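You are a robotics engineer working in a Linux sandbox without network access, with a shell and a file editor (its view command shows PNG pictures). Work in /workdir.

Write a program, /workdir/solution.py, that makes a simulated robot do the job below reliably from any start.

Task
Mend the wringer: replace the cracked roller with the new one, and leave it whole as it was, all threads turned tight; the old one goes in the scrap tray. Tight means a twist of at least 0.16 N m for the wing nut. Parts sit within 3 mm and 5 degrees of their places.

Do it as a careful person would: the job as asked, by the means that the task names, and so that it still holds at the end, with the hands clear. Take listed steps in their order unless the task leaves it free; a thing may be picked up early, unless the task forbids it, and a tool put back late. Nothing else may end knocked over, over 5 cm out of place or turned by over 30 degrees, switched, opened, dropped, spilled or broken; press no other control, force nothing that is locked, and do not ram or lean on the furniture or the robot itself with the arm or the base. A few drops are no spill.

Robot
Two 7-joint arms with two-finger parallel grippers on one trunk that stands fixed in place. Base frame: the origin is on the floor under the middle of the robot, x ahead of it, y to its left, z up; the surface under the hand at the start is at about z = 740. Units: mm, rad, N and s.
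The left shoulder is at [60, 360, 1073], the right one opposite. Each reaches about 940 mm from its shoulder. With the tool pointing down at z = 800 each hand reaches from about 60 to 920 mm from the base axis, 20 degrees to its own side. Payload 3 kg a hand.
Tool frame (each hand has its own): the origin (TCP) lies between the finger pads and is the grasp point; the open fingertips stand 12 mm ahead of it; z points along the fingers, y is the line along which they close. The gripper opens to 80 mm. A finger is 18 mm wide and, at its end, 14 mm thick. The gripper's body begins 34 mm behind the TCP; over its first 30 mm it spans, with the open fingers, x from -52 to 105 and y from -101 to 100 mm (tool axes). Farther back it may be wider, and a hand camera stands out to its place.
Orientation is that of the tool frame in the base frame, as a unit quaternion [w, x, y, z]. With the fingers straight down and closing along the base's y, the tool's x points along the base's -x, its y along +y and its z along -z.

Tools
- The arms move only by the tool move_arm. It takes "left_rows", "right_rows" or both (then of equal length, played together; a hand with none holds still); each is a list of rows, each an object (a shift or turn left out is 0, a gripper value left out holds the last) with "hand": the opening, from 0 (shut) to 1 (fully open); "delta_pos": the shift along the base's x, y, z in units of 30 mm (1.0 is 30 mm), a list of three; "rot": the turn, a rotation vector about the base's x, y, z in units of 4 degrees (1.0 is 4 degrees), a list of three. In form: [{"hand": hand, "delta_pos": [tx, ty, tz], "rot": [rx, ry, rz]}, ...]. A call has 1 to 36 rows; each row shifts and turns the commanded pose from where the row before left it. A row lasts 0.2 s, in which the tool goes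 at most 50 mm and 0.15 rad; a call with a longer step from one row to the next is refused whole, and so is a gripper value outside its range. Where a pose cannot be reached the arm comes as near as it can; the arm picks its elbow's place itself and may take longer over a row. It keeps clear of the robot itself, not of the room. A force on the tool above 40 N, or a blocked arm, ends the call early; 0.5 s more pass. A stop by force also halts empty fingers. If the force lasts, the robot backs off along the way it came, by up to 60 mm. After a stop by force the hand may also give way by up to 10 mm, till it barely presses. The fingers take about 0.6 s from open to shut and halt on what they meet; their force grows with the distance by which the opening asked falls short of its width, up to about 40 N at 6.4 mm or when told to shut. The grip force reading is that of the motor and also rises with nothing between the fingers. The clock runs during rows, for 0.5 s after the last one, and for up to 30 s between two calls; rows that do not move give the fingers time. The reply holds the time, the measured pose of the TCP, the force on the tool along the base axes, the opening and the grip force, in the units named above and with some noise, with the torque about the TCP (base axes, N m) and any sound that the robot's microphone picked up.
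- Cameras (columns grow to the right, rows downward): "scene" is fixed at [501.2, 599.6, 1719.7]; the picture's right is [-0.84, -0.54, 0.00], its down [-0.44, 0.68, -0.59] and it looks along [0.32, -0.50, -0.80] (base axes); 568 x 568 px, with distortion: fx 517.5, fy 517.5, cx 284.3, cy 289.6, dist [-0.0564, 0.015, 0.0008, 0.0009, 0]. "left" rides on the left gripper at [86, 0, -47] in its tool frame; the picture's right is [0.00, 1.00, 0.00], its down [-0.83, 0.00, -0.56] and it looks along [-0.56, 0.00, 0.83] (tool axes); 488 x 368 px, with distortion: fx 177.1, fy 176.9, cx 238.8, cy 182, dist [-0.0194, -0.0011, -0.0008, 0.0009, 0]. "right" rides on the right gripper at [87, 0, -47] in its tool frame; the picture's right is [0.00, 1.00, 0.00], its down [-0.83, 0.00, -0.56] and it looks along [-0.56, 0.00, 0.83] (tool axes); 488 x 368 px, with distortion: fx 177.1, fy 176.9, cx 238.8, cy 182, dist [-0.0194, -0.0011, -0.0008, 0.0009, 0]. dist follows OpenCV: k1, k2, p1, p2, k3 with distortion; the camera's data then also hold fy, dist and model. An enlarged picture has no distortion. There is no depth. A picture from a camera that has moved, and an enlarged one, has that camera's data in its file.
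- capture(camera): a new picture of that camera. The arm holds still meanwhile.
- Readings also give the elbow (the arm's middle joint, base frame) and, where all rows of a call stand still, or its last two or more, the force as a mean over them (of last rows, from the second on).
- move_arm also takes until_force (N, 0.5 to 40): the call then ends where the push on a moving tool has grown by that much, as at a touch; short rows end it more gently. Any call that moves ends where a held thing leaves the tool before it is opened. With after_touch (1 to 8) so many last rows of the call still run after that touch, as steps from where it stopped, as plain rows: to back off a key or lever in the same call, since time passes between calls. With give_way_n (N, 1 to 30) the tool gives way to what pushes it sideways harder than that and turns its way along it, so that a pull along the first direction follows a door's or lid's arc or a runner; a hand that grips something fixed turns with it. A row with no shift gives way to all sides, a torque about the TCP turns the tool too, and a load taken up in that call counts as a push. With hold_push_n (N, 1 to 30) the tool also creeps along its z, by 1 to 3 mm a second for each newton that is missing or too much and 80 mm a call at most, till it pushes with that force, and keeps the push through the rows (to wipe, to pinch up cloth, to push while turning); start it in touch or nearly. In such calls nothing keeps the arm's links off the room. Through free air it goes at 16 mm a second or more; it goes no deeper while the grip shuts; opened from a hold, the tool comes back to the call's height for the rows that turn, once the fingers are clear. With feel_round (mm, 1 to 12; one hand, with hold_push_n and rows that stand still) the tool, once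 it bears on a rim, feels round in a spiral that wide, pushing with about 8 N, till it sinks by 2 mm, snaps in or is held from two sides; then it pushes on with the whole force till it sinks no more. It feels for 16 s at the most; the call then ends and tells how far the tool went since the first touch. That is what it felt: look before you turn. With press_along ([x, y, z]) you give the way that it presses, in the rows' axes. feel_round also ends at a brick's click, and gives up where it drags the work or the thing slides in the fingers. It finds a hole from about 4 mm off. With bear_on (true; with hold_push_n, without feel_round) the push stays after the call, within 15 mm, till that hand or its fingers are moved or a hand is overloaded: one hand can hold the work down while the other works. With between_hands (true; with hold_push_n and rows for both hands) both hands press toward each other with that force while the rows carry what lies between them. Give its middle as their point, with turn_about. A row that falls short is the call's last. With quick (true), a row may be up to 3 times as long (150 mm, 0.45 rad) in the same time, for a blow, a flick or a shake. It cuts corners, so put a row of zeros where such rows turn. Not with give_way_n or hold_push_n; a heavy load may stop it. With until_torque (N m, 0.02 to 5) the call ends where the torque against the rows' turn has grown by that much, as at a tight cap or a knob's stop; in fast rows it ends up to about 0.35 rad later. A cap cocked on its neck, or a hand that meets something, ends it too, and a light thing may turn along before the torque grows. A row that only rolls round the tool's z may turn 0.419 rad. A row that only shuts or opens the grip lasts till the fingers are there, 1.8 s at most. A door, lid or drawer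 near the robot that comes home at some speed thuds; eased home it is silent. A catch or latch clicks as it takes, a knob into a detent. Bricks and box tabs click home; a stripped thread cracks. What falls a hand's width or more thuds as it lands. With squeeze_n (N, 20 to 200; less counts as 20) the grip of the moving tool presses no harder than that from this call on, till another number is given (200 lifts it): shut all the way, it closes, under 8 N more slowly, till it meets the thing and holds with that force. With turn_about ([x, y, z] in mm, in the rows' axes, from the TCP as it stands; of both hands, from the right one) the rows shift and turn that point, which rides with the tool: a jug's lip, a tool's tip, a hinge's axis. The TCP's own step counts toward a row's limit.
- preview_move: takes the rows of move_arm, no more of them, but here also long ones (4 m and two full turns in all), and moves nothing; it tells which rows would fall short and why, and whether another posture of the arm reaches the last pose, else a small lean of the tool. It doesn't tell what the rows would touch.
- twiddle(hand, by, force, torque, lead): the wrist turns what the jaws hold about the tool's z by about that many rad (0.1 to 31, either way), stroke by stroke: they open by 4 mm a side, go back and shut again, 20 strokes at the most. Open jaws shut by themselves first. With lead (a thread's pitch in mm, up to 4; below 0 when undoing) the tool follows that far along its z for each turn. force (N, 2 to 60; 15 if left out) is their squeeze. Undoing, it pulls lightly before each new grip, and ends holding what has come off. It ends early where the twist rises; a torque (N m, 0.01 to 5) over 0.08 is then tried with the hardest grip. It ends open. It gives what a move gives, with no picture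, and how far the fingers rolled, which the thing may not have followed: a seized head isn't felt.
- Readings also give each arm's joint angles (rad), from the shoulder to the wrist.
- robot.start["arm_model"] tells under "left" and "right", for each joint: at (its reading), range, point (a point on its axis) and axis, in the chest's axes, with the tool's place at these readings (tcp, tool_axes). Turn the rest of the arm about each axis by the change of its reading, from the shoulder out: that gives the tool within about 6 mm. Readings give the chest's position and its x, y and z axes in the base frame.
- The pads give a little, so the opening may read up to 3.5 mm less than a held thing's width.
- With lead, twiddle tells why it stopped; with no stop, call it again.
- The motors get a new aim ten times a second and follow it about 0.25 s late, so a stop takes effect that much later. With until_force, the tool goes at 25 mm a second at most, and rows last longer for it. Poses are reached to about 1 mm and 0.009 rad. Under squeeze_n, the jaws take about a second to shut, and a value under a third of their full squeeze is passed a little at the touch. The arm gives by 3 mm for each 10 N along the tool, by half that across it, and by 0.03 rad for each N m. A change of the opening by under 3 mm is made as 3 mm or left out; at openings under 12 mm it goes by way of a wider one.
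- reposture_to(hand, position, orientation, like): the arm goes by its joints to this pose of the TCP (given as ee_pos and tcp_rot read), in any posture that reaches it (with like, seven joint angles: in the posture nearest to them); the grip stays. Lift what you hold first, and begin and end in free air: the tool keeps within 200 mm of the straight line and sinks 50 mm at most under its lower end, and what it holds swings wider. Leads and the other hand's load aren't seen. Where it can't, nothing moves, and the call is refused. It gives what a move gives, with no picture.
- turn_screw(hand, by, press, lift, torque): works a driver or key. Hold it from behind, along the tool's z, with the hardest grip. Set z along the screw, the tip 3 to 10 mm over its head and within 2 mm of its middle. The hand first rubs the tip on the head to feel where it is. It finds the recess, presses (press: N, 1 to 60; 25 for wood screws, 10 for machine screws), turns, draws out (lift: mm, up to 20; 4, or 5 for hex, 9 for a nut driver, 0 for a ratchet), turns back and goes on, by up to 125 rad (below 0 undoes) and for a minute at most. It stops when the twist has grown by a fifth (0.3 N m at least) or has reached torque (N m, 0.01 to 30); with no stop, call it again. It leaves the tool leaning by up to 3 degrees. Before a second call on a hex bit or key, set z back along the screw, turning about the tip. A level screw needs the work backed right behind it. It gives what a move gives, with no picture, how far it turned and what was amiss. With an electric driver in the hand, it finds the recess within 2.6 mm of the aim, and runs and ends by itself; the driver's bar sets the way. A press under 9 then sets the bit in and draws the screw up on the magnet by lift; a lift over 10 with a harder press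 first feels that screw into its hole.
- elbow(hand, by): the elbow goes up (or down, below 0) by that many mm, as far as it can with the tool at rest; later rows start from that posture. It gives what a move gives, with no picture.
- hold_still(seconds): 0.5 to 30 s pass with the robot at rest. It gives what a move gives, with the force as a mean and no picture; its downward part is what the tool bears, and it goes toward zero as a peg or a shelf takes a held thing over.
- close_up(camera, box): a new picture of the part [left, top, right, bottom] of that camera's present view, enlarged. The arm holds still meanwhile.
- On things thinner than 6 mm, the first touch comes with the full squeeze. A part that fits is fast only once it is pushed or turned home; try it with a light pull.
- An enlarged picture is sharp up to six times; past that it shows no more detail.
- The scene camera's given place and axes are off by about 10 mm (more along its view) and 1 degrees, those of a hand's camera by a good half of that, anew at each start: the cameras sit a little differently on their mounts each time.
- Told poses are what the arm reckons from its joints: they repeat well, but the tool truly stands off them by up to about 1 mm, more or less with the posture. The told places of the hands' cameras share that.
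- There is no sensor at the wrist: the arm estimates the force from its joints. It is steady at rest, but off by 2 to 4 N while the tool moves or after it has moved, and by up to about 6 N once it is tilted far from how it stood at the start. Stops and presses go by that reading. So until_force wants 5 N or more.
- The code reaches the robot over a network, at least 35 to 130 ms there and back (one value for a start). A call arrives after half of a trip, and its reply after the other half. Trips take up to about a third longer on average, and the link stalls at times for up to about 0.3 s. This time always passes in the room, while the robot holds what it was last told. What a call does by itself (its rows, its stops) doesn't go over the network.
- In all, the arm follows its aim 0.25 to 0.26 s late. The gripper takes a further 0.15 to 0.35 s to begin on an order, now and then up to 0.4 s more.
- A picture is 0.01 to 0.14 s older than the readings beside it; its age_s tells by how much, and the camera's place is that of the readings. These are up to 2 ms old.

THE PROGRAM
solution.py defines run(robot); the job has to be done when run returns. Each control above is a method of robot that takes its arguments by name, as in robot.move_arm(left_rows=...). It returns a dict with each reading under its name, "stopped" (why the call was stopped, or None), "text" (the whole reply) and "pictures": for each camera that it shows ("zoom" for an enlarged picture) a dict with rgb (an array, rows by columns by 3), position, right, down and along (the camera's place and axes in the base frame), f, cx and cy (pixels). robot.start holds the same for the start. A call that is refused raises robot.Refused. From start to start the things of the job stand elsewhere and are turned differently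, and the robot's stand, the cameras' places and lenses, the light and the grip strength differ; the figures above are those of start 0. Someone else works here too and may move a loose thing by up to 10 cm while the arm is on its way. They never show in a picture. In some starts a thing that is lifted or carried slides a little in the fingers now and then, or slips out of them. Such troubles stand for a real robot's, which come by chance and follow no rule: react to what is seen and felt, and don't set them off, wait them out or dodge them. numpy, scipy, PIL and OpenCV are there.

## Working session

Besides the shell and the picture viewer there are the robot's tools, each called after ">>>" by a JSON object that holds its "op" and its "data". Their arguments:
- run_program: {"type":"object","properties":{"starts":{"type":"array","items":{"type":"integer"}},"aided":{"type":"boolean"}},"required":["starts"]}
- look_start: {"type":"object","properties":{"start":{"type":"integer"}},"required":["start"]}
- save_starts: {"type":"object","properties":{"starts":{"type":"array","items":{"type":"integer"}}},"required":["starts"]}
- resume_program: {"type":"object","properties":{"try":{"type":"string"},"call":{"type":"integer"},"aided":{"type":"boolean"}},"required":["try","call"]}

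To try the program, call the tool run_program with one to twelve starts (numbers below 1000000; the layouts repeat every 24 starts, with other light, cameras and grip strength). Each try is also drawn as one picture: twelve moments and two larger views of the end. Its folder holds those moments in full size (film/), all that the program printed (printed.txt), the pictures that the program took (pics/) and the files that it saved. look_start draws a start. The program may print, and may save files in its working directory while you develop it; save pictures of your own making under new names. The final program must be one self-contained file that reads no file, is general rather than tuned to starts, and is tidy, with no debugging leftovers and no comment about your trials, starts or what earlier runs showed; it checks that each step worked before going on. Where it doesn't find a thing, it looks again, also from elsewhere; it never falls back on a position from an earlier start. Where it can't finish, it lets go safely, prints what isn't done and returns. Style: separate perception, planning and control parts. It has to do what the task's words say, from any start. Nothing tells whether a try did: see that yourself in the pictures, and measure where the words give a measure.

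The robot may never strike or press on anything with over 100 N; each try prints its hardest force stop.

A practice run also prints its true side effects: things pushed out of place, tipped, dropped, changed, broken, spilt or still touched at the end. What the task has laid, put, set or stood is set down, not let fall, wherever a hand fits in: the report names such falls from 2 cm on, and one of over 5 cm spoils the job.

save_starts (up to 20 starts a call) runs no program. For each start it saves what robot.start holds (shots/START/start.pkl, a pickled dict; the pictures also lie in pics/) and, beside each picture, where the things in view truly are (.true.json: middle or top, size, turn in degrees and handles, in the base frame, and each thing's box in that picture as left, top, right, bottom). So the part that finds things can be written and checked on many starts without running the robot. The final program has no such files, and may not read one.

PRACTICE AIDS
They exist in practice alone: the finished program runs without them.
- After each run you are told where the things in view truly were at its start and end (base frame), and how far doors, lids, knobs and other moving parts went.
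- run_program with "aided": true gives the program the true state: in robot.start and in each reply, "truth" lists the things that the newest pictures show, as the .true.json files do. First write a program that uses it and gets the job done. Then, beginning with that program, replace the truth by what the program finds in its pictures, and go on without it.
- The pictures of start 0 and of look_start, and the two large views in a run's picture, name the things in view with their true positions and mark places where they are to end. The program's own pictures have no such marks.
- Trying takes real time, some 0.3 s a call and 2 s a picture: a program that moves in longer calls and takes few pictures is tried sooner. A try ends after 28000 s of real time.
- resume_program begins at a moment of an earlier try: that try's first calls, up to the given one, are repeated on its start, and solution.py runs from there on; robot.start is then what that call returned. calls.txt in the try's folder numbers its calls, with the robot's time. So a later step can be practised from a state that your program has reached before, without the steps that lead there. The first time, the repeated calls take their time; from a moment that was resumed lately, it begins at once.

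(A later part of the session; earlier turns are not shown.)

```bash
cd /workdir; sed -n 330,680p src/6_job.py
```

```text
            return
        if hold.width:
            self.close_on(arm, part, tool, hold.width)
            arm.play([raised(arm.aim, 1)])
        else:
            self.bear_on(arm, part, tool)
        start, part.lost = place_of(arm.pose), True
        arm.feel(shift(*way) @ arm.aim, 12 if hold.width else 22)
        part.pose = shift(*(place_of(arm.pose) - start)[:2]) @ part.pose
        self.release(arm)
        self.confirm(arm, part)

    def pick(self, part, to_deliver):
        """Takes a part and lifts it clear; gives the arm that holds it."""
        for _ in range(4):
            arm, hold = self.approach(part, to_deliver)
            if hold.lifts:
                break
            self.slide_clear(arm, part, hold)
        else:
            raise Setback(f"the {part.name} does not come clear")
        self.close_on(arm, part, part.pose @ hold.pose, hold.width, hold.low)
        arm.load, arm.hold, arm.grip = part, hold, inverse(arm.pose) @ part.pose
        arm.grip[1, 3] = inverse(hold.pose)[1, 3]
        height = 25 if self.world.is_aside(part) else part.kind.entry + 18
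        if arm.feel(raised(arm.aim, height), 25):
            arm.open(hold.opening)
            part.lost = True
            raise Setback(f"the {part.name} is stuck")
        self.inspect_grip(arm)
        return arm

    def inspect_grip(self, arm):
        """Measures how the load lies in the fingers; tells whether it could be made out."""
        part = arm.load
        view = arm.look(part.points())
        tool = view.told @ inverse(arm.told_camera)
        part.pose = tool @ arm.grip
        if part.kind is NUT:
            guesses = [part.pose @ turn(Z, angle) for angle in (0, 25, -25)]
            leeway = freedom((1.5, 1, 2), (2, 4, 10))
        else:
            guesses = [tool @ turn(Y, angle) @ arm.grip for angle in (0, 6, -6, 14, -14)]
            leeway = freedom((0.1, 0.5, 2), (0.5, 3, 0.5))
        pose, quality = best_fit([view], part.shape, guesses, leeway, self.world.things(part))
        if quality < GOOD_SUPPORT:
            return False
        if part.kind is not NUT:
            pose = pose @ shift((inverse(pose) @ tool)[0, 3] - inverse(arm.grip)[0, 3])
        change = to_twist(inverse(part.pose) @ pose)
        if part.kind is NUT or abs(change[2]) > 2 or abs(change[4]) > 2:
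            part.pose, arm.grip = pose, inverse(tool) @ pose
        return True

    def hover(self, arm, goal, height):
        """Carries the load to a height above a goal; tells whether it is seen to lie well in the fingers."""
        self.travel(arm, raised(goal, height) @ inverse(arm.grip))
        seen = self.inspect_grip(arm)
        arm.move(raised(goal, height) @ inverse(arm.grip), step=15)
        return seen

    def lower(self, arm, goal, force=7.0):
        """Lowers the load till it bears on something; gives its height above the goal."""
        if not arm.feel(raised(goal, -10) @ inverse(arm.grip), force):
            return -np.inf
        return arm.load.pose[2, 3] - goal[2, 3]

    @staticmethod
    def release(arm):
        """Lets go and withdraws. A part that was turned over is left slowly and sideways, lest it tip back."""
        turned_over = arm.load and arm.hold.overturns
        arm.open(round(arm.gap + 12))
        if turned_over:
            across, _, along = arm.aim[:3, :3].T
            arm.move(shift(*-15 * unit(along + 0.8 * across[2] * across)) @ arm.aim, step=3)
        arm.move(backed(arm.aim, 25), backed(arm.aim, LOOK_BACK), step=20)

    def park(self, arm, avoid=()):
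        """Sets the load down on the table, upright if the hand allows it."""
        part, planner, opening = arm.load, self.planners[arm], round(arm.gap + 12)
        goal = planner.parking(part, arm.grip, opening, avoid)[1]
        if goal is None:
            raise Failure(f"no room on the table for the {part.name}")
        self.hover(arm, goal, 30)
        if self.lower(arm, goal) > 8:
            elsewhere = planner.parking(part, arm.grip, opening, [*avoid, (Thing(part.shape, goal), 0)])[1]
            if elsewhere is not None:
                goal = elsewhere
                arm.rise(30)
                self.hover(arm, goal, 30)
                self.lower(arm, goal)
        if arm.hold.low:
            arm.rise(0.8)
        self.release(arm)
        place = shift(*part.pose[:2, 3], self.world.table_height) @ turn(Z, heading(goal))
        part.pose = place @ part.shape.resting(landing(part.kind, goal)[0])
        if (slant(goal) > 5 and not part.kind.round) or not self.confirm(arm, part):
            part.lost = True
            self.search(part)

    def fetch(self, part):
        """Gets a part into a hand that can take it where it is to go; gives that arm and the goal."""
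        for _ in range(8):
            arm = self.holder(part) or self.pick(part, to_deliver=True)
            goal = self.planners[arm].arrival(part, arm.grip)[1] if arm.hold.delivers else None
            if goal is not None:
                return arm, goal
            self.park(arm)
        raise Failure(f"no grip on the {part.name} will do")

    def give_up_grip(self, arm, reason):
        self.park(arm)
        raise Setback(reason)

    # The steps

    def take_off(self, part):
        if part.lost:
            self.search(part)
        if self.holder(part):
            self.park(self.holder(part))
        elif part.kind is NUT and self.world.on_stud(part):
            self.park(self.unscrew(part))
        elif not self.world.is_aside(part):
            self.park(self.pick(part, to_deliver=False))

    def scrap(self, roller):
        world, tray = self.world, self.world.tray
        if roller.lost:
            self.search(roller)
        if not self.holder(roller):
            self.revisit(tray)
            if world.in_tray(roller):
                return
        arm, goal = self.fetch(roller)
        self.send_home(self.robot.other(arm))
        self.hover(arm, goal, 40)
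        in_tray = inverse(tray.pose) @ goal
        if not self.confirm(arm, tray):
            self.search(tray)
            raise Setback("the tray was not under the cracked roller")
        goal = tray.pose @ in_tray
        arm.move(raised(goal, 34) @ inverse(arm.grip), step=15)
        if self.lower(arm, goal) > 14:
            arm.rise(30)
            self.give_up_grip(arm, "the cracked roller came down on the tray's rim")
        self.release(arm)
        for part in (roller, tray):
            if not self.confirm(arm, part):
                self.search(part)
        if not world.in_tray(roller):
            raise Setback("the cracked roller is not in the tray")

    def sight(self, watcher, part, wishes, leeway):
        """Measures from one end of the wringer how a part stands to it; tells whether both were seen."""
        frame, side, views = self.world.frame, watcher.reach.side, []
        target = transform(frame.pose, (side * 112, 0, 160))
        near = transform(frame.pose, [(side * x, y, z) for x in (30, 160) for y in (-40, 40) for z in (80, 215)])
        for azimuth, dip in wishes:
            view = self.view_from(watcher, target, (heading(frame.pose) - 90 + side * azimuth, dip, 210), near)
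            if view:
                view.mount = Mount(view.mount.pose)
                views.append(view)
        if not views:
            return False
        others = self.world.things(part, frame)
        align(views, [frame], {view.mount: freedom(1.5, 0.2) for view in views}, 2, [part, *others])
        pose, quality = best_fit(views, part.shape, [part.pose], leeway, [frame, *others])
        if min(quality, support(views, [frame], [part, *others])) < GOOD_SUPPORT:
            return False
        part.pose = pose
        return True

    def fit(self, part):
        if part.lost:
            self.search(part)
        if not self.holder(part) and self.world.is_seated(part):
            return
        arm, goal = self.fetch(part)
        watcher, wishes = self.robot.other(arm), ((-85, 40), (-25, 36))
        self.hover(arm, goal, part.kind.entry + 18)
        if not self.sight(watcher, part, wishes, freedom((3, 0.8, 1.5), (0.3, 1, 0.25))):
            self.send_home(watcher)
            self.give_up_grip(arm, f"the {part.name} cannot be made out over the wringer")
        arm.grip = inverse(arm.pose) @ part.pose
        self.insert(arm, goal)
        part.lost = not self.sight(watcher, part, wishes[::-1], freedom(2, (0.5, 1, 0.5)))
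        if part.lost or not self.world.is_seated(part):
            raise Setback(f"the {part.name} does not sit in its place")

    def insert(self, arm, goal):
        """Lowers the load into its seat; where it catches on a rim, tries again a little to the side."""
        part, entry = arm.load, arm.load.kind.entry
        for x, y in ((0, 0), (0.8, 0), (-0.8, 0), (0, 0.8), (0, -0.8), (1.5, 0), (-1.5, 0)):
            aim = shift(*self.world.frame.pose[:3, :3] @ (x, y, 0)) @ goal
            arm.move(raised(aim, entry + 4) @ inverse(arm.grip), step=15)
            height = self.lower(arm, aim)
            if 2.5 < height < entry - 20:
                height = self.lower(arm, aim, 10)
            if height < 2.5:
                return self.release(arm)
            arm.rise(entry + 6 - height)
        raise Setback(f"the {part.name} does not go in")

    # Wing nuts

    def nut_arm(self, nut):
        return next(arm for arm in self.robot.arms if self.planners[arm].serves(nut))

    def nut_height(self, nut):
        return nut.pose[2, 3] - self.world.seat_of(nut)[2, 3]

    def nut_grasp(self, nut, twist):
        """The upright tool pose with this twist on a nut's stud, its fingertips just over the bar."""
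        place = shift(*nut.pose[:2, 3], self.world.seat_of(nut)[2, 3] + 3.5)
        return self.nut_arm(nut).reach.twisted(place @ DOWN, twist)

    def take_hold(self, nut, way):
        """Measures a nut on its stud from two sides and grips it for turning one way (1 undoes).

        Gives the angle of the first stroke.
        """
        arm = self.nut_arm(nut)
        sense = way * arm.reach.side
        self.send_home(self.robot.other(arm))
        arm.open(NUT_OPENING)
        self.travel(arm, raised(self.nut_grasp(nut, 90 * sense), 55))
        views = [arm.look(nut.points())]
        arm.roll(-180 * way)
        views.append(arm.look(nut.points()))
        guesses = [nut.pose @ turn(Z, angle) for angle in range(0, 180, 30)]
        if not self.refit(views, nut, guesses, ((1, 1, 2), (0.3, 0.3, 10))):
            nut.lost = True
            raise Setback(f"the {nut.name} is not seen on its stud")
        self.studs.setdefault(nut, place_of(nut.pose))
        stroke = 50 + (way * (tool_yaw(self.nut_grasp(nut, 90 * sense)) - heading(nut.pose)) - 50) % 180
        self.close_on(arm, nut, self.nut_grasp(nut, (90 - stroke) * sense), NUT.width)
        return stroke

    def stroke(self, nut, angle, step=23.0, **until):
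        """Turns the gripped nut along its thread; tells whether the torque in `until` ended that."""
        arm = self.nut_arm(nut)
        start = arm.reach.twist(arm.pose)
        stopped = arm.roll(angle, THREAD_PITCH, step, **until)
        turned = arm.reach.side * (arm.reach.twist(arm.pose) - start)
        nut.pose = nut.pose @ turn(Z, turned) @ shift(z=THREAD_PITCH * turned / 360)
        return stopped

    def regrip(self, nut, way):
        """Opens, goes back half a turn and grips again."""
        arm = self.nut_arm(nut)
        arm.open(NUT_OPENING)
        arm.roll(-180 * way)
        arm.play([self.nut_grasp(nut, -90 * way * arm.reach.side)])
        if not arm.close(NUT.width):
            nut.lost = True
            raise Setback(f"the fingers missed the {nut.name}")

    def lifts_off(self, nut):
        """Tugs at a gripped nut that may be past the end of its thread; if it comes, the hand carries it."""
        arm = self.nut_arm(nut)
        grip = inverse(arm.pose) @ nut.pose
        if self.nut_height(nut) < NUT.entry - 1.5 or arm.is_anchored():
            return False
        arm.load, arm.hold, arm.grip = nut, Hold(0, inverse(grip), NUT.width, delivers=True), grip
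        arm.rise(25)
        self.inspect_grip(arm)
        return True

    def unscrew(self, nut):
        """Undoes a nut till it comes off; gives the arm that holds it."""
        angle = self.take_hold(nut, 1)
        if not self.lifts_off(nut):
            self.stroke(nut, angle)
            while not self.lifts_off(nut):
                if self.nut_height(nut) > NUT.entry + 3:
                    raise Setback(f"the {nut.name} does not come off")
                self.regrip(nut, 1)
                self.stroke(nut, 180)
        return self.nut_arm(nut)

    def start_thread(self, nut):
        """Sets a nut on the tip of its stud and turns it till the thread has caught."""
        arm, _ = self.fetch(nut)
        stud = shift(*self.studs[nut][:2], self.world.seat_of(nut)[2, 3])
        goal = stud @ turn(Z, heading(arm.reach.twisted(stud @ DOWN, 135 * arm.reach.side) @ arm.grip))
        if not self.hover(arm, goal, NUT.entry + 18):
            self.give_up_grip(arm, f"the {nut.name} does not lie well in the fingers")
        if abs(self.lower(arm, goal, 6) - NUT.entry) > 3:
            raise Setback(f"the {nut.name} is not on the tip of its stud")
        touch = raised(goal, nut.pose[2, 3] - goal[2, 3] - 0.6)
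        arm.play([touch @ turn(Z, angle) @ shift(z=THREAD_PITCH * angle / 360) @ inverse(arm.grip)
                  for angle in np.linspace(0, -270, 35)])
        if not arm.is_anchored():
            raise Setback(f"the thread of the {nut.name} did not catch")
        nut.pose = shift(*stud[:2, 3], nut.pose[2, 3]) @ turn(Z, heading(nut.pose))
        arm.open(NUT_OPENING)
        arm.rise(40)

    def screw_on(self, nut):
        """Runs a nut down its stud, almost to the bar."""
        if nut.lost:
            self.search(nut)
        if self.holder(nut) or not self.world.on_stud(nut):
            self.start_thread(nut)
        arm, angle = self.nut_arm(nut), self.take_hold(nut, -1)
        while not self.stroke(nut, -angle, until_torque=TIGHT_TORQUE) and self.nut_height(nut) > 2.6:
            self.regrip(nut, -1)
            angle = 180
        anchored = arm.is_anchored()
        arm.open(NUT_OPENING)
        arm.rise(40)
        if not anchored:
            nut.lost = True
            raise Setback(f"the {nut.name} is not on its thread")

    def tighten(self, nut):
        """Turns a nut till it resists, and then on by small steps till the twist is there at rest."""
        arm, angle = self.nut_arm(nut), self.take_hold(nut, -1)
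        slack = arm.twist_felt()
        while not self.stroke(nut, -angle, 5, until_torque=TIGHT_TORQUE) and self.nut_height(nut) > -3:
            self.regrip(nut, -1)
            angle = 180
        for _ in range(20):
            twist = arm.twist_felt() - slack
            if twist > TIGHT_TORQUE:
                break
            self.stroke(nut, -2)
        arm.open(NUT_OPENING)
        arm.rise(55)
        if self.nut_height(nut) > 1.8 or twist <= TIGHT_TORQUE:
            raise Setback(f"the {nut.name} is not tight yet")

    def check(self):
        """Takes a last look at the tray and withdraws."""
        roller = self.world.old_roller
        if not (roller.lost or self.holder(roller)):
            self.revisit(self.world.tray, roller)
        if roller.lost or self.holder(roller) or not self.world.in_tray(roller):
            self.scrap(roller)
        for arm in self.robot.arms:
            self.send_home(arm)


def run(robot):
    Job(robot).run()
```

```bash
cd /workdir; cat src/3_perception.py; cat ed.py build.py harness.py
```

```text
# ======================================================================================
# Perception
# ======================================================================================

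GOOD_SUPPORT = 0.58
SURE_SUPPORT = 0.76


class Mount:
    """How a camera truly sits, relative to its told pose."""

    def __init__(self, pose=IDENTITY):
        self.pose = pose


def told_pose(picture):
    axes = np.c_[picture["right"], picture["down"], picture["along"]]
    return make_pose(picture["position"], Rotation.from_matrix(axes).as_matrix())


class View:
    """A picture as a pinhole image in logarithmic colours, with the hands that stood in it."""

    def __init__(self, picture, mount, hands=()):
        self.f, self.centre = picture["f"], np.array([picture["cx"], picture["cy"]])
        rgb = picture["rgb"]
        if "dist" in picture:
            lenses = [np.array([[self.f, 0, self.centre[0]], [0, fy, self.centre[1]], [0, 0, 1]])
                      for fy in (picture["fy"], self.f)]
            rgb = cv2.undistort(rgb, lenses[0], np.array(picture["dist"], float), None, lenses[1])
        self.colours = cv2.GaussianBlur(np.log(rgb.astype(np.float32) + 30), (0, 0), 0.7)
        self.size = np.array(rgb.shape[1::-1])
        self.told, self.mount, self.hands = told_pose(picture), mount, list(hands)

    @property
    def pose(self):
        return self.told @ self.mount.pose

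    def project(self, points):
        """The pixels of base-frame points, and whether they lie inside the picture."""
        local = transform(inverse(self.pose), points)
        pixels = self.centre + self.f * local[..., :2] / np.maximum(local[..., 2:], 1e-3)
        return pixels, (local[..., 2] > 15) & ((pixels > 3) & (pixels < self.size - 4)).all(-1)

    def sees(self, points, things=()):
        seen = self.project(points)[1]
        for thing in [*self.hands, *things]:
            if seen.any():
                seen[seen] = ~thing.hides(place_of(self.pose), points[seen])
        return seen

    def sample(self, pixels):
        """The colours at a two-dimensional array of pixels."""
        return cv2.remap(self.colours, np.clip(pixels, -9, 9999).astype(np.float32), None,
                         cv2.INTER_LINEAR, borderMode=cv2.BORDER_REPLICATE)

    def tint_map(self, grid, tint, scenery=()):
        """The tint at a grid of points, with NaN where they are not seen."""
        values = self.sample(self.project(grid)[0]) @ np.float32(tint)
        return np.where(self.sees(grid, scenery), values, np.nan)


class Edges:
    """The edges that a thing should show in a view, and the colour steps found across them."""

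    FAINTEST = 0.05

    def __init__(self, view, thing, others):
        self.view, self.thing = view, thing
        eye = place_of(view.pose)
        nearest = max(thing.distance(eye), 40)
        points, steps = thing.shape.outline(transform(inverse(thing.pose), eye), np.clip(6 * nearest / view.f, 0.8, 6))
        seen = view.sees(transform(thing.pose, points), others)
        self.points, steps = points[seen], steps[seen]
        self.to_camera = inverse(view.pose) @ thing.pose
        self.seen_from_camera = transform(self.to_camera, self.points)
        self.scales = view.f / self.seen_from_camera[:, 2]
        self.pixels = view.project(transform(thing.pose, self.points))[0]
        along = view.project(transform(thing.pose, self.points + steps))[0] - self.pixels
        self.lengths = np.minimum(np.linalg.norm(along, axis=1), 10)
        self.tangents = unit(along)
        self.normals = self.tangents[:, ::-1] * [1, -1]

    def spreads(self, doubt):
        """A doubt in mm, as pixels at each point."""
        return np.clip(doubt * self.scales, 1.2, 30)

    def strengths(self, reach):
        """Offsets along the normals in half pixels, and how strong the colour step is at each."""
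        offsets = np.arange(-2 * reach - 2, 2 * reach + 3) / 2
        lines = self.pixels[:, None] + offsets[:, None] * self.normals[:, None]
        colours = sum(self.view.sample(lines + aside * self.tangents[:, None]) for aside in (-1.5, 0, 1.5)) / 3
        return offsets[2:-2], np.linalg.norm(colours[:, 4:] - colours[:, :-4], axis=2)

    def match(self, spreads):
        """For each point, the offset of the likeliest colour step, and how clear that is (0 to 1)."""
        offsets, strength = self.strengths(int(2.5 * spreads.max()) + 1)
        offsets, before, middle, after = offsets[1:-1], strength[:, :-2], strength[:, 1:-1], strength[:, 2:]
        peaks = (middle >= before) & (middle > after) & (middle > self.FAINTEST)
        likelihood = peaks * np.sqrt(middle) * np.exp(-0.5 * (offsets / spreads[:, None]) ** 2)
        best = np.arange(len(middle)), likelihood.argmax(1)
        bend = np.minimum(before[best] - 2 * middle[best] + after[best], -1e-6)
        found = offsets[best[1]] + np.clip((before[best] - after[best]) / bend / 4, -0.5, 0.5)
        return found, peaks[best] * np.minimum(middle[best] / 0.2, 1)

    def jacobians(self):
        """How the points move along their normals with a twist of the thing, and of the camera."""
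        seen = self.seen_from_camera
        rate = np.c_[self.normals, -(self.normals * seen[:, :2]).sum(1) / seen[:, 2]] * self.scales[:, None]
        local = rate @ self.to_camera[:3, :3]
        return np.c_[local, np.radians(np.cross(self.points, local))], -np.c_[rate, np.radians(np.cross(seen, rate))]


def freedom(mm, degrees):
    """Standard deviations of a pose along and about its own axes."""
    return np.r_[np.broadcast_to(mm, 3), np.broadcast_to(degrees, 3)].astype(float)


def level_freedom(pose, mm, degrees):
    """The same, from standard deviations along a pose's heading, across it and upward."""
    shares = (turn(Z, -heading(pose)) @ pose)[:3, :3].T ** 2
    return np.sqrt(np.r_[shares @ np.square(mm), shares @ np.square(degrees)])


def visible_edges(views, things, scenery):
    found = [Edges(view, thing, [*things, *scenery]) for view in views for thing in things]
    return [edges for edges in found if len(edges.points)]


def align(views, things, free, doubt, scenery=(), rounds=8):
    """Moves the things and mounts in `free` until the things' edges lie on those in the views.

    `free` maps each of them to the standard deviations of its present pose, `doubt` is how far
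    off the edges may be at first, and `scenery` is what may hide them.
    """
    slots = {item: slice(6 * k, 6 * k + 6) for k, item in enumerate(free)}
    priors = {item: item.pose for item in free}
    stiffness = 1 / np.concatenate(list(free.values())) ** 2
    for reach in np.geomspace(doubt, 0.3, rounds):
        terms = []
        for edges in visible_edges(views, things, scenery):
            spreads = edges.spreads(reach)
            offsets, clarity = edges.match(spreads)
            rows = np.zeros((len(offsets), len(stiffness)))
            for item, jacobian in zip((edges.thing, edges.view.mount), edges.jacobians()):
                if item in slots:
                    rows[:, slots[item]] = jacobian
            terms.append((rows, offsets, spreads, clarity * edges.lengths / 8))
        if not terms:
            return
        rows, offsets, spreads, weights = map(np.concatenate, zip(*terms))
        drift = np.concatenate([to_twist(inverse(priors[item]) @ item.pose) for item in free])
        step = np.zeros(len(stiffness))
        for tolerance in (2, 1, 0.7, 0.5, 0.5):
            misfit = (offsets - rows @ step) / (tolerance * spreads)
            weighted = rows.T * weights * (1.2 / spreads) / (1 + misfit ** 2) ** 2
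            step = np.linalg.solve(weighted @ rows + np.diag(stiffness), weighted @ offsets - stiffness * drift)
        for item, slot in slots.items():
            item.pose = item.pose @ from_twist(step[slot])


def support(views, things, scenery=(), tolerance=0.3):
    """The share of the things' visible outline that lies on edges in the views."""
    total = matched = 0.0
    for edges in visible_edges(views, things, scenery):
        spreads = edges.spreads(tolerance)
        offsets, clarity = edges.match(spreads)
        total += edges.lengths.sum()
        matched += (edges.lengths * np.sqrt(clarity) * (np.abs(offsets) < spreads)).sum()
    return matched / max(total, 150)


def scan(views, thing, leeway, scenery):
    """Moves a thing, within its leeway, to where most colour steps meet its outline."""
    found = visible_edges(views, [thing], scenery)
    if not found:
        return
    rates = np.concatenate([edges.jacobians()[0] for edges in found])
    reach = int(np.clip(4 * np.linalg.norm(rates * leeway, axis=1).mean(), 5, 90))
    gains = np.concatenate([np.tanh(edges.strengths(reach)[1] / 0.3) * edges.lengths[:, None] for edges in found])
    few = slice(None, None, len(rates) // 400 + 1)
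    rates, gains = rates[few], np.float32(gains[few])
    random = np.random.default_rng(0)
    elite = random.normal(size=(40, 6)) * 1.3 * leeway
    for _ in range(7):
        spread = elite - elite.mean(0)
        twists = np.r_[elite, elite.mean(0) + random.normal(size=(1500, len(elite))) @ spread / 5.5]
        blur = max(0.3 * (spread @ rates.T).std(0).mean(), 1)
        soft = cv2.GaussianBlur(gains, (int(6 * blur) | 1, 1), blur)
        columns = np.clip(np.rint(2 * (twists @ rates.T + reach)).astype(int), 0, 4 * reach)
        scores = soft[np.arange(len(rates)), columns].sum(1) * (1 - 0.005 * ((twists / leeway) ** 2).sum(1))
        elite = twists[np.argsort(-scores)[:40]]
    thing.pose = thing.pose @ from_twist(elite[0])


def best_fit(views, shape, guesses, leeway, scenery=()):
    """Fits a shape from each of several poses; gives the best pose and its support."""
    fits = [(-np.inf, None, 0.0)]
    for guess, scans in itertools.product(guesses, (0, 2)):
        thing = Thing(shape, guess)
        for share in (1, 0.4)[:scans]:
            scan(views, thing, share * leeway, scenery)
        align(views, [thing], {thing: leeway}, 1.5, scenery, rounds=6)
        quality = support(views, [thing], scenery, 0.3 if len(views) == 1 else 0.55)
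        excess = np.maximum(np.abs(to_twist(inverse(guess) @ thing.pose)) / leeway - 2.2, 0)
        fits.append((quality - min(0.06 * excess @ excess, 0.15), thing.pose, quality))
    return max(fits, key=lambda fit: fit[0])[1:]


def level_grid(centre, radius, height, cell):
    axis = np.arange(-radius, radius + cell / 2, cell)
    xs, ys = np.meshgrid(centre[0] + axis, centre[1] + axis)
    return np.dstack([xs, ys, np.full(xs.shape, height)])


def peaks_of(scores, apart, count):
    """The indices of the highest local maxima of a map."""
    tops = np.argwhere((scores == cv2.dilate(scores, np.ones((apart, apart), np.uint8))) & (scores > 0))
    return sorted(map(tuple, tops), key=lambda index: -scores[index])[:count]


def patch_masks(length, width, cell, angle):
    """Averaging masks for a turned rectangle, and for a strip beside each of its four sides."""
    gap = 4 + 0.1 * width
    grid = level_grid((0, 0), cell * np.ceil((np.hypot(length, width) / 2 + gap + 12) / cell), 0, cell)
    x, y = np.moveaxis(transform(turn(Z, -angle), grid)[..., :2], -1, 0)
    along, across = np.abs(x) < length / 2, np.abs(y) < width / 2
    masks = [along & across]
    masks += [along & (np.abs(side * y - width / 2 - gap - 5) < 5) for side in BOTH]
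    masks += [across & (np.abs(end * x - length / 2 - gap - 5) < 5) for end in BOTH]
    return [np.float32(mask / mask.sum()) for mask in masks]


def spot(view, kind, centre, radius, floor, scenery, count=3):
    """Places and headings on a level floor at which a part's tint stands out as its outline would."""
    length, width, height = kind.patch
    cell = min(4.0, width / 7)
    grid = level_grid(centre, radius + length / 2, floor + height, cell)
    tint = view.tint_map(grid, kind.tint, scenery)
    unseen = np.isnan(tint)
    if unseen.all():
        return []
    tint[unseen] = np.median(tint[~unseen])
    angles = np.arange(0, 180, np.clip(np.degrees(0.6 * width / length), 4, 20))
    scores = []
    for angle in angles:
        inside, *around = [cv2.filter2D(tint, -1, mask) for mask in patch_masks(length, width, cell, angle)]
        scores.append(inside - (np.mean(around, axis=0) + np.max(around, axis=0)) / 2)
    best, which = np.max(scores, axis=0), np.argmax(scores, axis=0)
    return [shift(*grid[index][:2], floor) @ turn(Z, angles[which[index]])
            for index in peaks_of(best, int(40 / cell) | 1, count) if best[index] > 0.1]


def spot_wringer(views):
    """Poses at which the wringer may stand: where two green posts rise at the right distance."""
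    cell, heights = 5, TABLE_HEIGHT + np.arange(30, 140, 20)
    column = 0
    for height in heights:
        grid = level_grid((700, 0), 450, height, cell)
        green = np.array([view.tint_map(grid, (-1, 1, 0)) for view in views])
        votes = np.where(np.isnan(green), 0.25, np.clip(green / 0.15 - 0.9, 0, 1))
        column = column + np.float32(votes.min(0) * ((~np.isnan(green)).sum(0) > 1))
    column = cv2.GaussianBlur(column, (0, 0), 2)
    posts = [(column[index], grid[index][:2]) for index in peaks_of(column, 9, 6)]
    guesses = []
    for (strength, first), (other_strength, second) in itertools.combinations(posts, 2):
        span = (first - second) * np.sign(first[1] - second[1])
        if abs(np.linalg.norm(span) - 246) < 45:
            pose = shift(*(first + second) / 2, TABLE_HEIGHT) @ turn(Z, np.degrees(np.arctan2(span[1], span[0])))
            guesses.append((strength * other_strength, pose))
    return [pose for _, pose in sorted(guesses, key=lambda guess: -guess[0])[:3]]


class TableTop:
    """Where the wood of the table top shows, and where its left and right sides are."""

    CELL = 6

    def __init__(self, views, frame):
        self.grid = level_grid(place_of(frame.pose), 900, frame.pose[2, 3], self.CELL)
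        distance = frame.distance(self.grid)
        votes = np.zeros(distance.shape, np.float32)
        for view in views:
            warmth = view.tint_map(self.grid, (1, -1.35, 0.35))
            beside = warmth[(distance > 40) & (distance < 140) & ~np.isnan(warmth)]
            if len(beside) > 200:
                votes += np.nan_to_num(np.clip(warmth - np.percentile(beside, 65) + 0.08, -0.04, 0.06))
        wood = cv2.morphologyEx(np.uint8(cv2.GaussianBlur(votes, (0, 0), 1) > 0.005), cv2.MORPH_OPEN, np.ones((7, 7)))
        labels = cv2.connectedComponents(wood | (distance < 60))[1]
        top = labels == labels.flat[distance.argmin()]
        near = top[:, np.abs(self.grid[0, :, 0] - frame.pose[0, 3]) < 150]
        ys = np.where(near, self.grid[:, :1, 1], np.nan)[:, near.any(0)]
        self.sides = np.median(np.nanmin(ys, axis=0)), np.median(np.nanmax(ys, axis=0))
        top = binary_fill_holes(top)
        self.to_edge = self.CELL * (distance_transform_edt(top) - distance_transform_edt(~top))

    def cells(self, points):
        index = np.rint((points[..., :2] - self.grid[0, 0, :2]) / self.CELL)
        return np.clip(index, 0, len(self.grid) - 1).astype(np.int32)

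    def margin(self, point):
        """How far a point lies inside the table's edges; negative outside."""
        column, row = self.cells(point)
        return self.to_edge[row, column]

    def room(self, taken):
        """A map of the distance from the things in `taken`, each with its margin."""
        free = np.ones(self.to_edge.shape, np.uint8)
        for thing, margin in taken:
            outline = cv2.convexHull(self.cells(thing.points()))
            cv2.fillConvexPoly(free, outline, 0)
            cv2.polylines(free, [outline], True, 0, int(2 * margin / self.CELL) + 1)
        return self.CELL * distance_transform_edt(free)


def calibrate(views, wringer, mount):
    """Finds a camera's mount and the wringer's pose from views all round it; gives their support."""
    fits = [(view, *best_fit([view], wringer.shape, [wringer.pose], freedom(10, (0.6, 0.6, 1)))) for view in views]
    good = [(view, pose) for view, pose, quality in fits if quality > GOOD_SUPPORT]
    if len(good) < 4:
        return 0.0
    rows = np.concatenate([np.c_[np.eye(3), -view.pose[:3, :3]] for view, _ in good])
    solution = np.linalg.lstsq(rows, np.concatenate([place_of(pose) for _, pose in good]), rcond=None)[0]
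    wringer.pose = shift(*solution[:3]) @ turn(Z, np.median([heading(pose) for _, pose in good]))
    mount.pose = mount.pose @ shift(*solution[3:])
    views = [view for view, _ in good]
    align(views, [wringer], {wringer: freedom(3, (0.1, 0.1, 1)), mount: freedom(4, 0.8)}, 3, rounds=10)
    return support(views, [wringer])
def sub(f,a,b):
    f={'1':'src/1_geometry.py','2':'src/2_parts.py','3':'src/3_perception.py','4':'src/4_planning.py','5':'src/5_control.py','6':'src/6_job.py'}.get(f,f)
    s=open(f).read(); assert s.count(a)==1,(f,a,s.count(a)); open(f,'w').write(s.replace(a,b))
def between(f,a,b,new):
    f={'1':'src/1_geometry.py','2':'src/2_parts.py','3':'src/3_perception.py','4':'src/4_planning.py','5':'src/5_control.py','6':'src/6_job.py'}.get(f,f)
    s=open(f).read(); assert s.count(a)==1,(f,a,s.count(a)); i=s.index(a); j=s.index(b,i+1) if b else len(s); open(f,'w').write(s[:i]+new+s[j:])
import sys,glob
s=''.join(open(f).read() for f in sorted(glob.glob('/workdir/src/[0-9]*.py')))
a=sys.argv[1:]
if a[:1]!=['final']:
    h=open('/workdir/harness.py').read()
    for x in a:
        k,v=x.split('=')
        if k=='resume':
            d,n=v.split(':'); h=h.replace('RESUME=None',f'RESUME=({d!r},{n})')
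            import pickle; print('resume at call',pickle.load(open(f'/workdir/runs/{d}/state{n}.pkl','rb'))['calls'])
        if k in('seq','drill'): h=h.replace(k.upper()+'=None',f'{k.upper()}=[{v}]')
        if k=='stop': h=h.replace('STOP=None',f'STOP={v}')
    s+=h
open('/workdir/solution.py','w').write(s); compile(s,'solution.py','exec'); print(len(s.split('\n')),'lines')


# ---- development harness (not part of the final program) ----
import sys, pickle, time, traceback, os
from PIL import Image
np.set_printoptions(precision=1,suppress=True,linewidth=200)
RESUME=None
_S={'calls':0,'pic':0,'truth':{}}
def _f(p): return f"[{p[0,3]:.1f} {p[1,3]:.1f} {p[2,3]:.1f}|{heading(p):.1f} p{np.degrees(np.arcsin(p[2,0])):.1f} r{np.degrees(np.arcsin(p[2,1])):.1f}]"
def _overlay(v,things,scenery):
    im=np.clip(np.exp(v.colours)-30,0,255).astype(np.uint8)
    for e in visible_edges([v],things,scenery):
        s=e.spreads(.3); o,c=e.match(s)
        for p,oo,cc,ss in zip(e.pixels,o,c,s):
            cv2.circle(im,tuple(map(int,np.round(p*16))),12,(0,255,255) if cc>0 and abs(oo)<ss else (255,0,255),-1,cv2.LINE_AA,4)
    return im[::-1,::-1]
_call=Robot.call
def _logcall(self,tool,**a):
    r=_call(self,tool,**a); _S['calls']+=1
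    for t in r.get('truth') or []: _S['truth'].setdefault(t['name'],{})[t['centre'][1]>_S.get('y0',0) if t['name']=='wing nut' else 0]=t
    if tool=='move_arm':
        h='left' if 'left_rows' in a else 'right'; arm=getattr(self,h); ex=''
        for ln in r['text'].split('\n'):
            if 'sound' in ln or 'heard' in ln or 'reach' in ln: ex+=' !!'+ln[:110]
        print(f"  .{_S['calls']} t{r['time_s']:.0f} {h[0]} n{len(a[h+'_rows'])} {place_of(arm.pose)} y{tool_yaw(arm.pose):.1f} F{arm.reading('force')} Tz{arm.reading('ft_torque')[2]:.2f} g{arm.gap} j7={arm.reading('joint angles')[6]:.2f} {(r['stopped'] or '')[:150]}{ex}")
    if tool=='preview_move' and ('short' in r['text'] or _S.get('pv',0)<1): _S['pv']=1; print('  preview',[k for k in r if k!='text'],r['text'][:330].replace('\n',' '))
    if tool=='hold_still': print('  . still',r['left_ft_torque'][2],r['right_ft_torque'][2])
    return r
Robot.call=_logcall
_bf=best_fit
def best_fit(views,shape,guesses,leeway,scenery=()):
    t0=time.process_time(); p,q=_bf(views,shape,guesses,leeway,scenery); _S['pic']+=1; n=_S['pic']
    name={id(k.rim or k.shape):nm for nm,k in (('roller',NEW_ROLLER),('yoke',YOKE),('bar',BAR),('nut',NUT),('tray',TRAY),('rack',RACK))}.get(id(shape),'wringer')
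    who=sys._getframe(1).f_code.co_name; who=sys._getframe(3).f_code.co_name if who=='match' else who
    if p is not None:
        print(f"  fit{n} {who} {name} q={q:.2f} {_f(p)} from {_f(guesses[0])} n{len(guesses)} {time.process_time()-t0:.1f}s")
        if who not in('calibrate','fit_spotted','first_look') or q<0.6 and name=='wringer':
            Image.fromarray(np.concatenate([_overlay(v,[Thing(shape,p)],scenery) for v in views],1)).save(f'fit{n}.jpg',quality=90)
            def light(v):
                w=object.__new__(View); w.__dict__.update(v.__dict__); w.colours=v.colours.astype(np.float16); w.hands=[(t.shape.prisms,t.pose) for t in v.hands]; w.mount=v.mount.pose; return w.__dict__
            pickle.dump(([light(v) for v in views],name,guesses,leeway,[(t.shape.prisms,t.pose) for t in scenery],p,q),open(f'fit{n}.pkl','wb'))
    return p,q
_cal=calibrate
def calibrate(views,wringer,mount):
    q=_cal(views,wringer,mount); print(f'CAL q={q:.2f}',_f(wringer.pose),np.round(to_twist(mount.pose),2).tolist()); return q
def _state(job):
    w=job.world
    return dict(calls=_S['calls'],poses=[t.pose for t in _all(w)],table=w.table and w.table.__dict__,mounts=[a.lens.mount.pose for a in job.robot.arms],
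                studs=[job.studs.get(n) for n in w.nuts],start=_S['start'],kept=w.kept_free)
def _all(w): return [w.frame,*w.built_in,w.new_roller,w.tray,w.rack,w.crank]
_persist=Job.persist
def _logpersist(self,name,step,part):
    k=_S['k']=_S.get('k',-1)+1
    if RESUME and k<RESUME[1]: return
    if STOP and k>=STOP: return
    print(f"STEP {k} {name} call {_S['calls']} t={self.robot.readings['time_s']}")
    if k: pickle.dump(_state(self),open(f'state{k}.pkl','wb'))
    _persist(self,name,step,part)
    _S['y0']=self.world.frame.pose[1,3]
    if part is not None:
        nm='wing nut' if part.kind is NUT else part.name
        print('   done',_f(part.pose),'truth',[(t['centre'],t['yaw'],t['tilt']) for t in _S['truth'].get(nm,{}).values()])
Job.persist=_logpersist
STOP=None
SEQ=None
DRILL=None
_steps=Job.steps
def _seqsteps(self):
    s=_steps(self); return [s[k] for k in SEQ] if SEQ else s
Job.steps=_seqsteps
_play=Arm.play
def _trace(name):
    f=getattr(Job,name)
    def g(self,*a): print('TRACE',name,[getattr(x,'name',getattr(x,'width','')) for x in a]); return f(self,*a)
    setattr(Job,name,g)
for _n in('make_room','slide_clear'): _trace(_n)
def _drillplay(self,poses,**until):
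    part=self.load
    if DRILL and part and len(poses)>4 and sys._getframe(2).f_code.co_name in('travel','view_from') and _S.get('dropped')!=_S['k']:
        rng=_S.setdefault('rng',np.random.default_rng(int(abs(_S['start']['left_ee_pos'][0]*10+_S['start']['right_ee_pos'][1]*1e4))+DRILL[2]))
        if rng.random()<DRILL[part.kind is not NUT]/100:
            _S['dropped']=_S['k']; n=rng.integers(2,len(poses)-1)
            if DRILL[2]>=1000:
                want=_S['job'].world.frame.pose[0,3]-rng.uniform(70,105); d=[abs((p@self.grip)[0,3]-want)+max(abs((p@self.grip)[1,3]-_S['job'].world.frame.pose[1,3])-(200 if part.kind is NUT else 60),0) for p in poses[:-1]]; n=max(int(np.argmin(d))+1,2); n=min(n,len(poses)-1)
            _play(self,poses[:n]); print('DRILL drop',part.name,_f(part.pose))
            tw=poses[n]@turn(X,rng.uniform(-8,8))@turn(Y,rng.uniform(-8,8)) if part.kind is NUT else poses[n]
            rows=self.rows([poses[n-1],poses[n-1],poses[n-1],blend(poses[n-1],tw,.34),blend(poses[n-1],tw,.67),tw]); rows[self.name+'_rows'][0]['hand']=(self.gap+16)/80
            try: self.robot.call('move_arm',**rows)
            except Setback as e: print('drill',e)
            self.aim=self.pose; self.set_fingers(0); self.follow_load()
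            poses=poses[n:]
    return _play(self,poses,**until)
Arm.play=_drillplay
def run(robot):
    out=sys.stdout; sys.stdout=open('log.txt','w',buffering=1)
    try:
        if RESUME:
            st=pickle.load(open(f'/workdir/runs/{RESUME[0]}/state{RESUME[1]}.pkl','rb')); now=dict(robot.start)
            class P:
                start=st['start']
                def __getattr__(s,k): return getattr(robot,k)
            job=Job(P()); job.robot.readings.update(now); _S['calls']=st['calls']; _S['start']=st['start']
            for t,p in zip(_all(job.world),st['poses']): t.pose=p
            job.world.table=object.__new__(TableTop); job.world.table.__dict__.update(st['table'])
            for a,m in zip(job.robot.arms,st['mounts']): a.lens.mount.pose=m
            for a in job.robot.arms: a.aim=a.pose
            job.world.kept_free=st.get('kept',[])
            job.studs={n:s for n,s in zip(job.world.nuts,st['studs']) if s is not None}
        else:
            _S['start']=dict(robot.start); job=Job(robot)
        _S['job']=job; job.run()
    except Exception:
        traceback.print_exc(file=sys.stdout); print('CRASH')
    sys.stdout=out
    for ln in open('log.txt'):
        if ln.startswith(('Setback','Stopped','The ','CRASH','DRILL','TRACE')): print(ln.rstrip()[:200])
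```

```bash
cd /workdir; cat lg.py; grep -n "STEP\|Setback\|fit[0-9]* \(confirm\|verify\|approach\)" runs/037_start102/log.txt | sed -n 20,90p | cut -c1-200
```

```text
import sys,re
# lg.py run from_step to_step [-m] : log between steps (-m: without moves)
d=sys.argv[1]; a=int(sys.argv[2]); b=int(sys.argv[3]); m='-m' in sys.argv
n=[int(x[2:]) for x in sys.argv if x.startswith('-n')]
on=False;k=0
for ln in open(f'/workdir/runs/{d}/log.txt'):
    if ln.startswith('STEP'): on=a<=int(ln.split()[1])<=b
    if on and not (m and ln.startswith('  .') and 'stopped' not in ln and '!!' not in ln):
        ln=re.sub(r'stopped in row (\d+) \(\w+ hand\):',r'STOP\1',ln).replace('; the commanded pose is now the measured one','').replace('the force on the tool changed by as much as was asked','force')
        ln=re.sub(r'\[ +','[',re.sub(' +',' ',ln))
        print(ln.rstrip()[:230]); k+=1
        if n and k>=n[0]: break
295:STEP 7 fit the bearing yoke call 290 t=512.4
299:  fit56 confirm yoke q=0.99 [782.8 580.9 762.8|149.8 p0.3 r-0.0] from [783.0 580.9 762.6|149.8 p0.2 r-0.0] n1 0.1s
306:Setback (fit the bearing yoke): the bearing yoke slipped out of the fingers.
326:  fit71 confirm yoke q=0.76 [791.2 556.2 752.3|129.5 p-0.1 r88.8] from [792.0 556.7 753.3|129.9 p0.1 r88.4] n1 0.1s
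357:  fit87 confirm yoke q=0.67 [773.6 594.7 754.4|164.7 p-0.4 r86.6] from [771.4 589.5 754.7|164.1 p0.3 r85.9] n1 0.1s
360:Setback (fit the bearing yoke): the fingers met something beside the bearing yoke.
365:  fit88 confirm yoke q=0.82 [773.4 595.3 754.8|164.8 p-0.3 r87.8] from [773.6 594.7 754.4|164.7 p-0.4 r86.6] n1 0.1s
368:Setback (fit the bearing yoke): the fingers met something beside the bearing yoke.
373:  fit89 confirm yoke q=0.80 [773.5 595.2 754.9|164.6 p-0.2 r88.4] from [773.4 595.3 754.8|164.8 p-0.3 r87.8] n1 0.1s
376:Setback (fit the bearing yoke): the fingers met something beside the bearing yoke.
381:  fit90 confirm yoke q=0.86 [773.5 595.6 755.0|164.6 p-0.1 r88.9] from [773.5 595.2 754.9|164.6 p-0.2 r88.4] n1 0.1s
384:Setback (fit the bearing yoke): the fingers met something beside the bearing yoke.
389:  fit91 confirm yoke q=0.86 [774.3 595.6 755.6|164.4 p-0.0 r89.2] from [773.5 595.6 755.0|164.6 p-0.1 r88.9] n1 0.1s
392:Setback (fit the bearing yoke): the fingers met something beside the bearing yoke.
397:  fit92 confirm yoke q=0.86 [774.8 596.3 756.0|164.5 p-0.0 r89.7] from [774.3 595.6 755.6|164.4 p-0.0 r89.2] n1 0.1s
400:Setback (fit the bearing yoke): the fingers met something beside the bearing yoke.
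405:  fit93 confirm yoke q=0.86 [774.9 596.6 756.3|164.6 p-0.1 r89.8] from [774.8 596.3 756.0|164.5 p-0.0 r89.7] n1 0.1s
408:Setback (fit the bearing yoke): the fingers met something beside the bearing yoke.
413:  fit94 confirm yoke q=0.88 [775.2 596.4 756.6|164.5 p-0.1 r89.6] from [774.9 596.6 756.3|164.6 p-0.1 r89.8] n1 0.1s
416:Setback (fit the bearing yoke): the fingers met something beside the bearing yoke.
421:  fit95 confirm yoke q=0.88 [775.7 596.4 756.8|164.5 p-0.1 r89.5] from [775.2 596.4 756.6|164.5 p-0.1 r89.6] n1 0.1s
424:Setback (fit the bearing yoke): the fingers met something beside the bearing yoke.
```

```bash
cd /workdir; cat t2.py; cat dev.py; ls runs/037_start102 | head -30; tail -30 runs/037_start102/printed.txt
```

```text
# offline planning check on all layouts
exec(open('/workdir/dev.py').read())
class T0(TableTop):
    def __init__(s,c):
        s.grid=level_grid(c,900,740,6); g=s.grid-[c[0],c[1],0]
        s.to_edge=6*cv2.distanceTransform(np.uint8((g[...,0]>-210)&(g[...,0]<300)&(abs(g[...,1])<670)),cv2.DIST_L2,5); s.sides=(c[1]-670,c[1]+670)
def setup(s):
    L=layout(s); w=World(); c=L['pressure bar']['centre']; w.set_wringer(shift(c[0],c[1],740)@turn(Z,90)); w.table=T0(c)
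    t=L['new roller']; w.new_roller.pose=shift(*t['centre'])@turn(Z,t['yaw']); t=L['scrap']; w.tray.pose=shift(*t['top'][:2],740)@turn(Z,t['yaw']); w.rack.pose=shift(c[0]+38,c[1]+318,740)
    team=[]; team+=[Planner(Reach(np.array([60,sg*360.,1073])),w,team) for sg in (1,-1)]
    return w,dict(zip('lr',team)),c
def move(w,P,c,part,deliver):
    out=''
    for _ in range(4):
        pl={h:P[h].grasp(part,deliver) for h in P}; h=min(pl,key=lambda h:pl[h][0]+0.05*abs(part.pose[1,3]-P[h].reach.shoulder[1])); cost,hold,pose=pl[h]
        if hold is None: return out+'NONE '
        g=inverse(hold.pose); out+=f"{h}{cost:.0f}"+(f"[o{g[0,3]:.0f} t{tool_tilt(pose@hold.pose):.0f}]" if hold.cost>0 or tool_tilt(pose@hold.pose)>1 else '')
        if not hold.lifts:
            way=P[h].slide(part,pose@hold.pose,hold.opening,P[h].clear_slides(part))[1]; part.pose=shift(*way)@part.pose; out+=f"~{way[:2].round()}"; continue
        goal=P[h].arrival(part,g)[1] if deliver and hold.delivers else None
        if goal is not None: part.pose=goal; return out+' '
        p=P[h].parking(part,g,hold.opening)[1]
        if p is None: return out+'NOPARK '
        out+=f"({p[0,3]-c[0]:.0f},{p[1,3]-c[1]:.0f},{heading(p):.0f}"+(f" res{slant(p):.0f} t{tool_tilt(p@hold.pose):.0f})" if slant(p)>1 and not part.kind.round else ')')
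        rest=0 if part.kind.round or slant(p)<(40 if part.kind is NUT else 19) else 90
        part.pose=shift(*p[:2,3],740)@turn(Z,heading(p))@part.shape.resting(rest)
        if not deliver: return out+' '
    return out+'LOOP '
if sys.argv[0].endswith('t2.py'):
  for s in map(int,sys.argv[1:]) if sys.argv[1:] else range(24):
    t0=time.time(); w,P,c=setup(s); w.kept_free=P['l'].regrasp_places(); out=f'{s} K{np.round(w.kept_free[0][:2,3]-c[:2])} '
    for part in w.built_in[:4]: out+=move(w,P,c,part,False)
    out+='| '
    for part in (w.old_roller,w.new_roller,w.yoke,w.bar,*w.nuts): out+=move(w,P,c,part,True)
    print(out,'%.0fs'%(time.time()-t0),flush=True)
import pickle, sys, glob, time, json
from PIL import Image
for _f in sorted(glob.glob('/workdir/src/[0-9]*.py')): exec(compile(open(_f).read(),_f,'exec'))
np.set_printoptions(precision=2,suppress=True,linewidth=200)
def tool_of(l,h):
    w,x,y,z=l[h+'_tcp_rot']; return make_pose(l[h+'_ee_pos'],Rotation.from_quat([x,y,z,w]).as_matrix())
def _fing(gap):
    g=gap/2
    return Shape([box((-52,38),(-101,101),(-64,-34))]+[prism([(g+1,12),(g+1,-34),(g+34,-34),(g+30,-14),(g+18,12)],(-10,10),turn(Z,90*s)@turn(X,90)) for s in (1,-1)])
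def loadview(f,mount,h):
    d=pickle.load(open(f,'rb')); l=d[2]
    v=View(d[0],mount,[Thing(_fing(l[h+'_finger_gap']),tool_of(l,h))]); v.name=f; v.l=l; v.truth=d[1].get('truth'); return v
def overlay(v,things,scenery=(),sc=1,rot=True):
    im=np.clip(np.exp(v.colours)-30,0,255).astype(np.uint8); im=cv2.resize(im,None,fx=sc,fy=sc,interpolation=cv2.INTER_CUBIC)
    for e in visible_edges([v],things,scenery):
        s=e.spreads(.3); o,c=e.match(s)
        for p,oo,cc,ss in zip(e.pixels,o,c,s):
            q=np.round(((p+.5)*sc-.5)*16).astype(int)
            cv2.circle(im,tuple(map(int,q)),12,(0,255,255) if cc>0 and abs(oo)<ss else (255,0,255),-1,cv2.LINE_AA,4)
    return np.ascontiguousarray(im[::-1,::-1]) if rot else im
def montage(ims,cols,out):
    h=max(i.shape[0] for i in ims); w=max(i.shape[1] for i in ims); M=np.zeros((h*((len(ims)+cols-1)//cols),w*cols,3),np.uint8)
    for k,i in enumerate(ims): M[h*(k//cols):h*(k//cols)+i.shape[0],w*(k%cols):w*(k%cols)+i.shape[1]]=i
    Image.fromarray(M).save(out)
def layout(s):
    th={}
    for c in ['scene','left','right']:
        for t in json.load(open(f'/workdir/shots/{s%24}/pics/000_{c}.true.json'))['things']: th[t['name']]=t
    return th
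def loadfit(run,n):
    vs,name,guesses,leeway,scen,p,q=pickle.load(open(f'/workdir/runs/{run}/fit{n}.pkl','rb')); views=[]
    for d in vs:
        v=object.__new__(View); v.__dict__.update(d); v.colours=v.colours.astype(np.float32); v.hands=[Thing(Shape(a),b) for a,b in v.hands]; v.mount=Mount(v.mount); views.append(v)
    return views,guesses,leeway,[Thing(Shape(a),b) for a,b in scen],p,q
def F(p): return f"[{p[0,3]:.1f} {p[1,3]:.1f} {p[2,3]:.1f}|{heading(p):.1f} p{np.degrees(np.arcsin(p[2,0])):.1f} t{angle_between(p[:3,2],Z):.1f}]"
calls.txt
film
film.png
fit27.jpg
fit27.pkl
fit28.jpg
fit28.pkl
fit29.jpg
fit29.pkl
fit30.jpg
fit30.pkl
fit31.jpg
fit31.pkl
fit32.jpg
fit32.pkl
fit33.jpg
fit33.pkl
fit34.jpg
fit34.pkl
fit35.jpg
fit35.pkl
fit36.jpg
fit36.pkl
fit37.jpg
fit37.pkl
fit38.jpg
fit38.pkl
fit39.jpg
fit39.pkl
fit40.jpg
solution.py:2083: RuntimeWarning: invalid value encountered in arcsin
  def _f(p): return f"[{p[0,3]:.1f} {p[1,3]:.1f} {p[2,3]:.1f}|{heading(p):.1f} p{np.degrees(np.arcsin(p[2,0])):.1f} r{np.degrees(np.arcsin(p[2,1])):.1f}]"
Setback (fit the bearing yoke): the bearing yoke slipped out of the fingers.
Setback (fit the bearing yoke): the fingers met something beside the bearing yoke.
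Setback (fit the bearing yoke): the fingers met something beside the bearing yoke.
Setback (fit the bearing yoke): the fingers met something beside the bearing yoke.
Setback (fit the bearing yoke): the fingers met something beside the bearing yoke.
Setback (fit the bearing yoke): the fingers met something beside the bearing yoke.
Setback (fit the bearing yoke): the fingers met something beside the bearing yoke.
Setback (fit the bearing yoke): the fingers met something beside the bearing yoke.
Setback (fit the bearing yoke): the fingers met something beside the bearing yoke.
Setback (fit the bearing yoke): the fingers met something beside the bearing yoke.
Stopped: could not fit the bearing yoke. Not done: fit the bearing yoke; fit the pressure bar; screw on the left wing nut; screw on the right wing nut; tighten the left wing nut; tighten the right win
```

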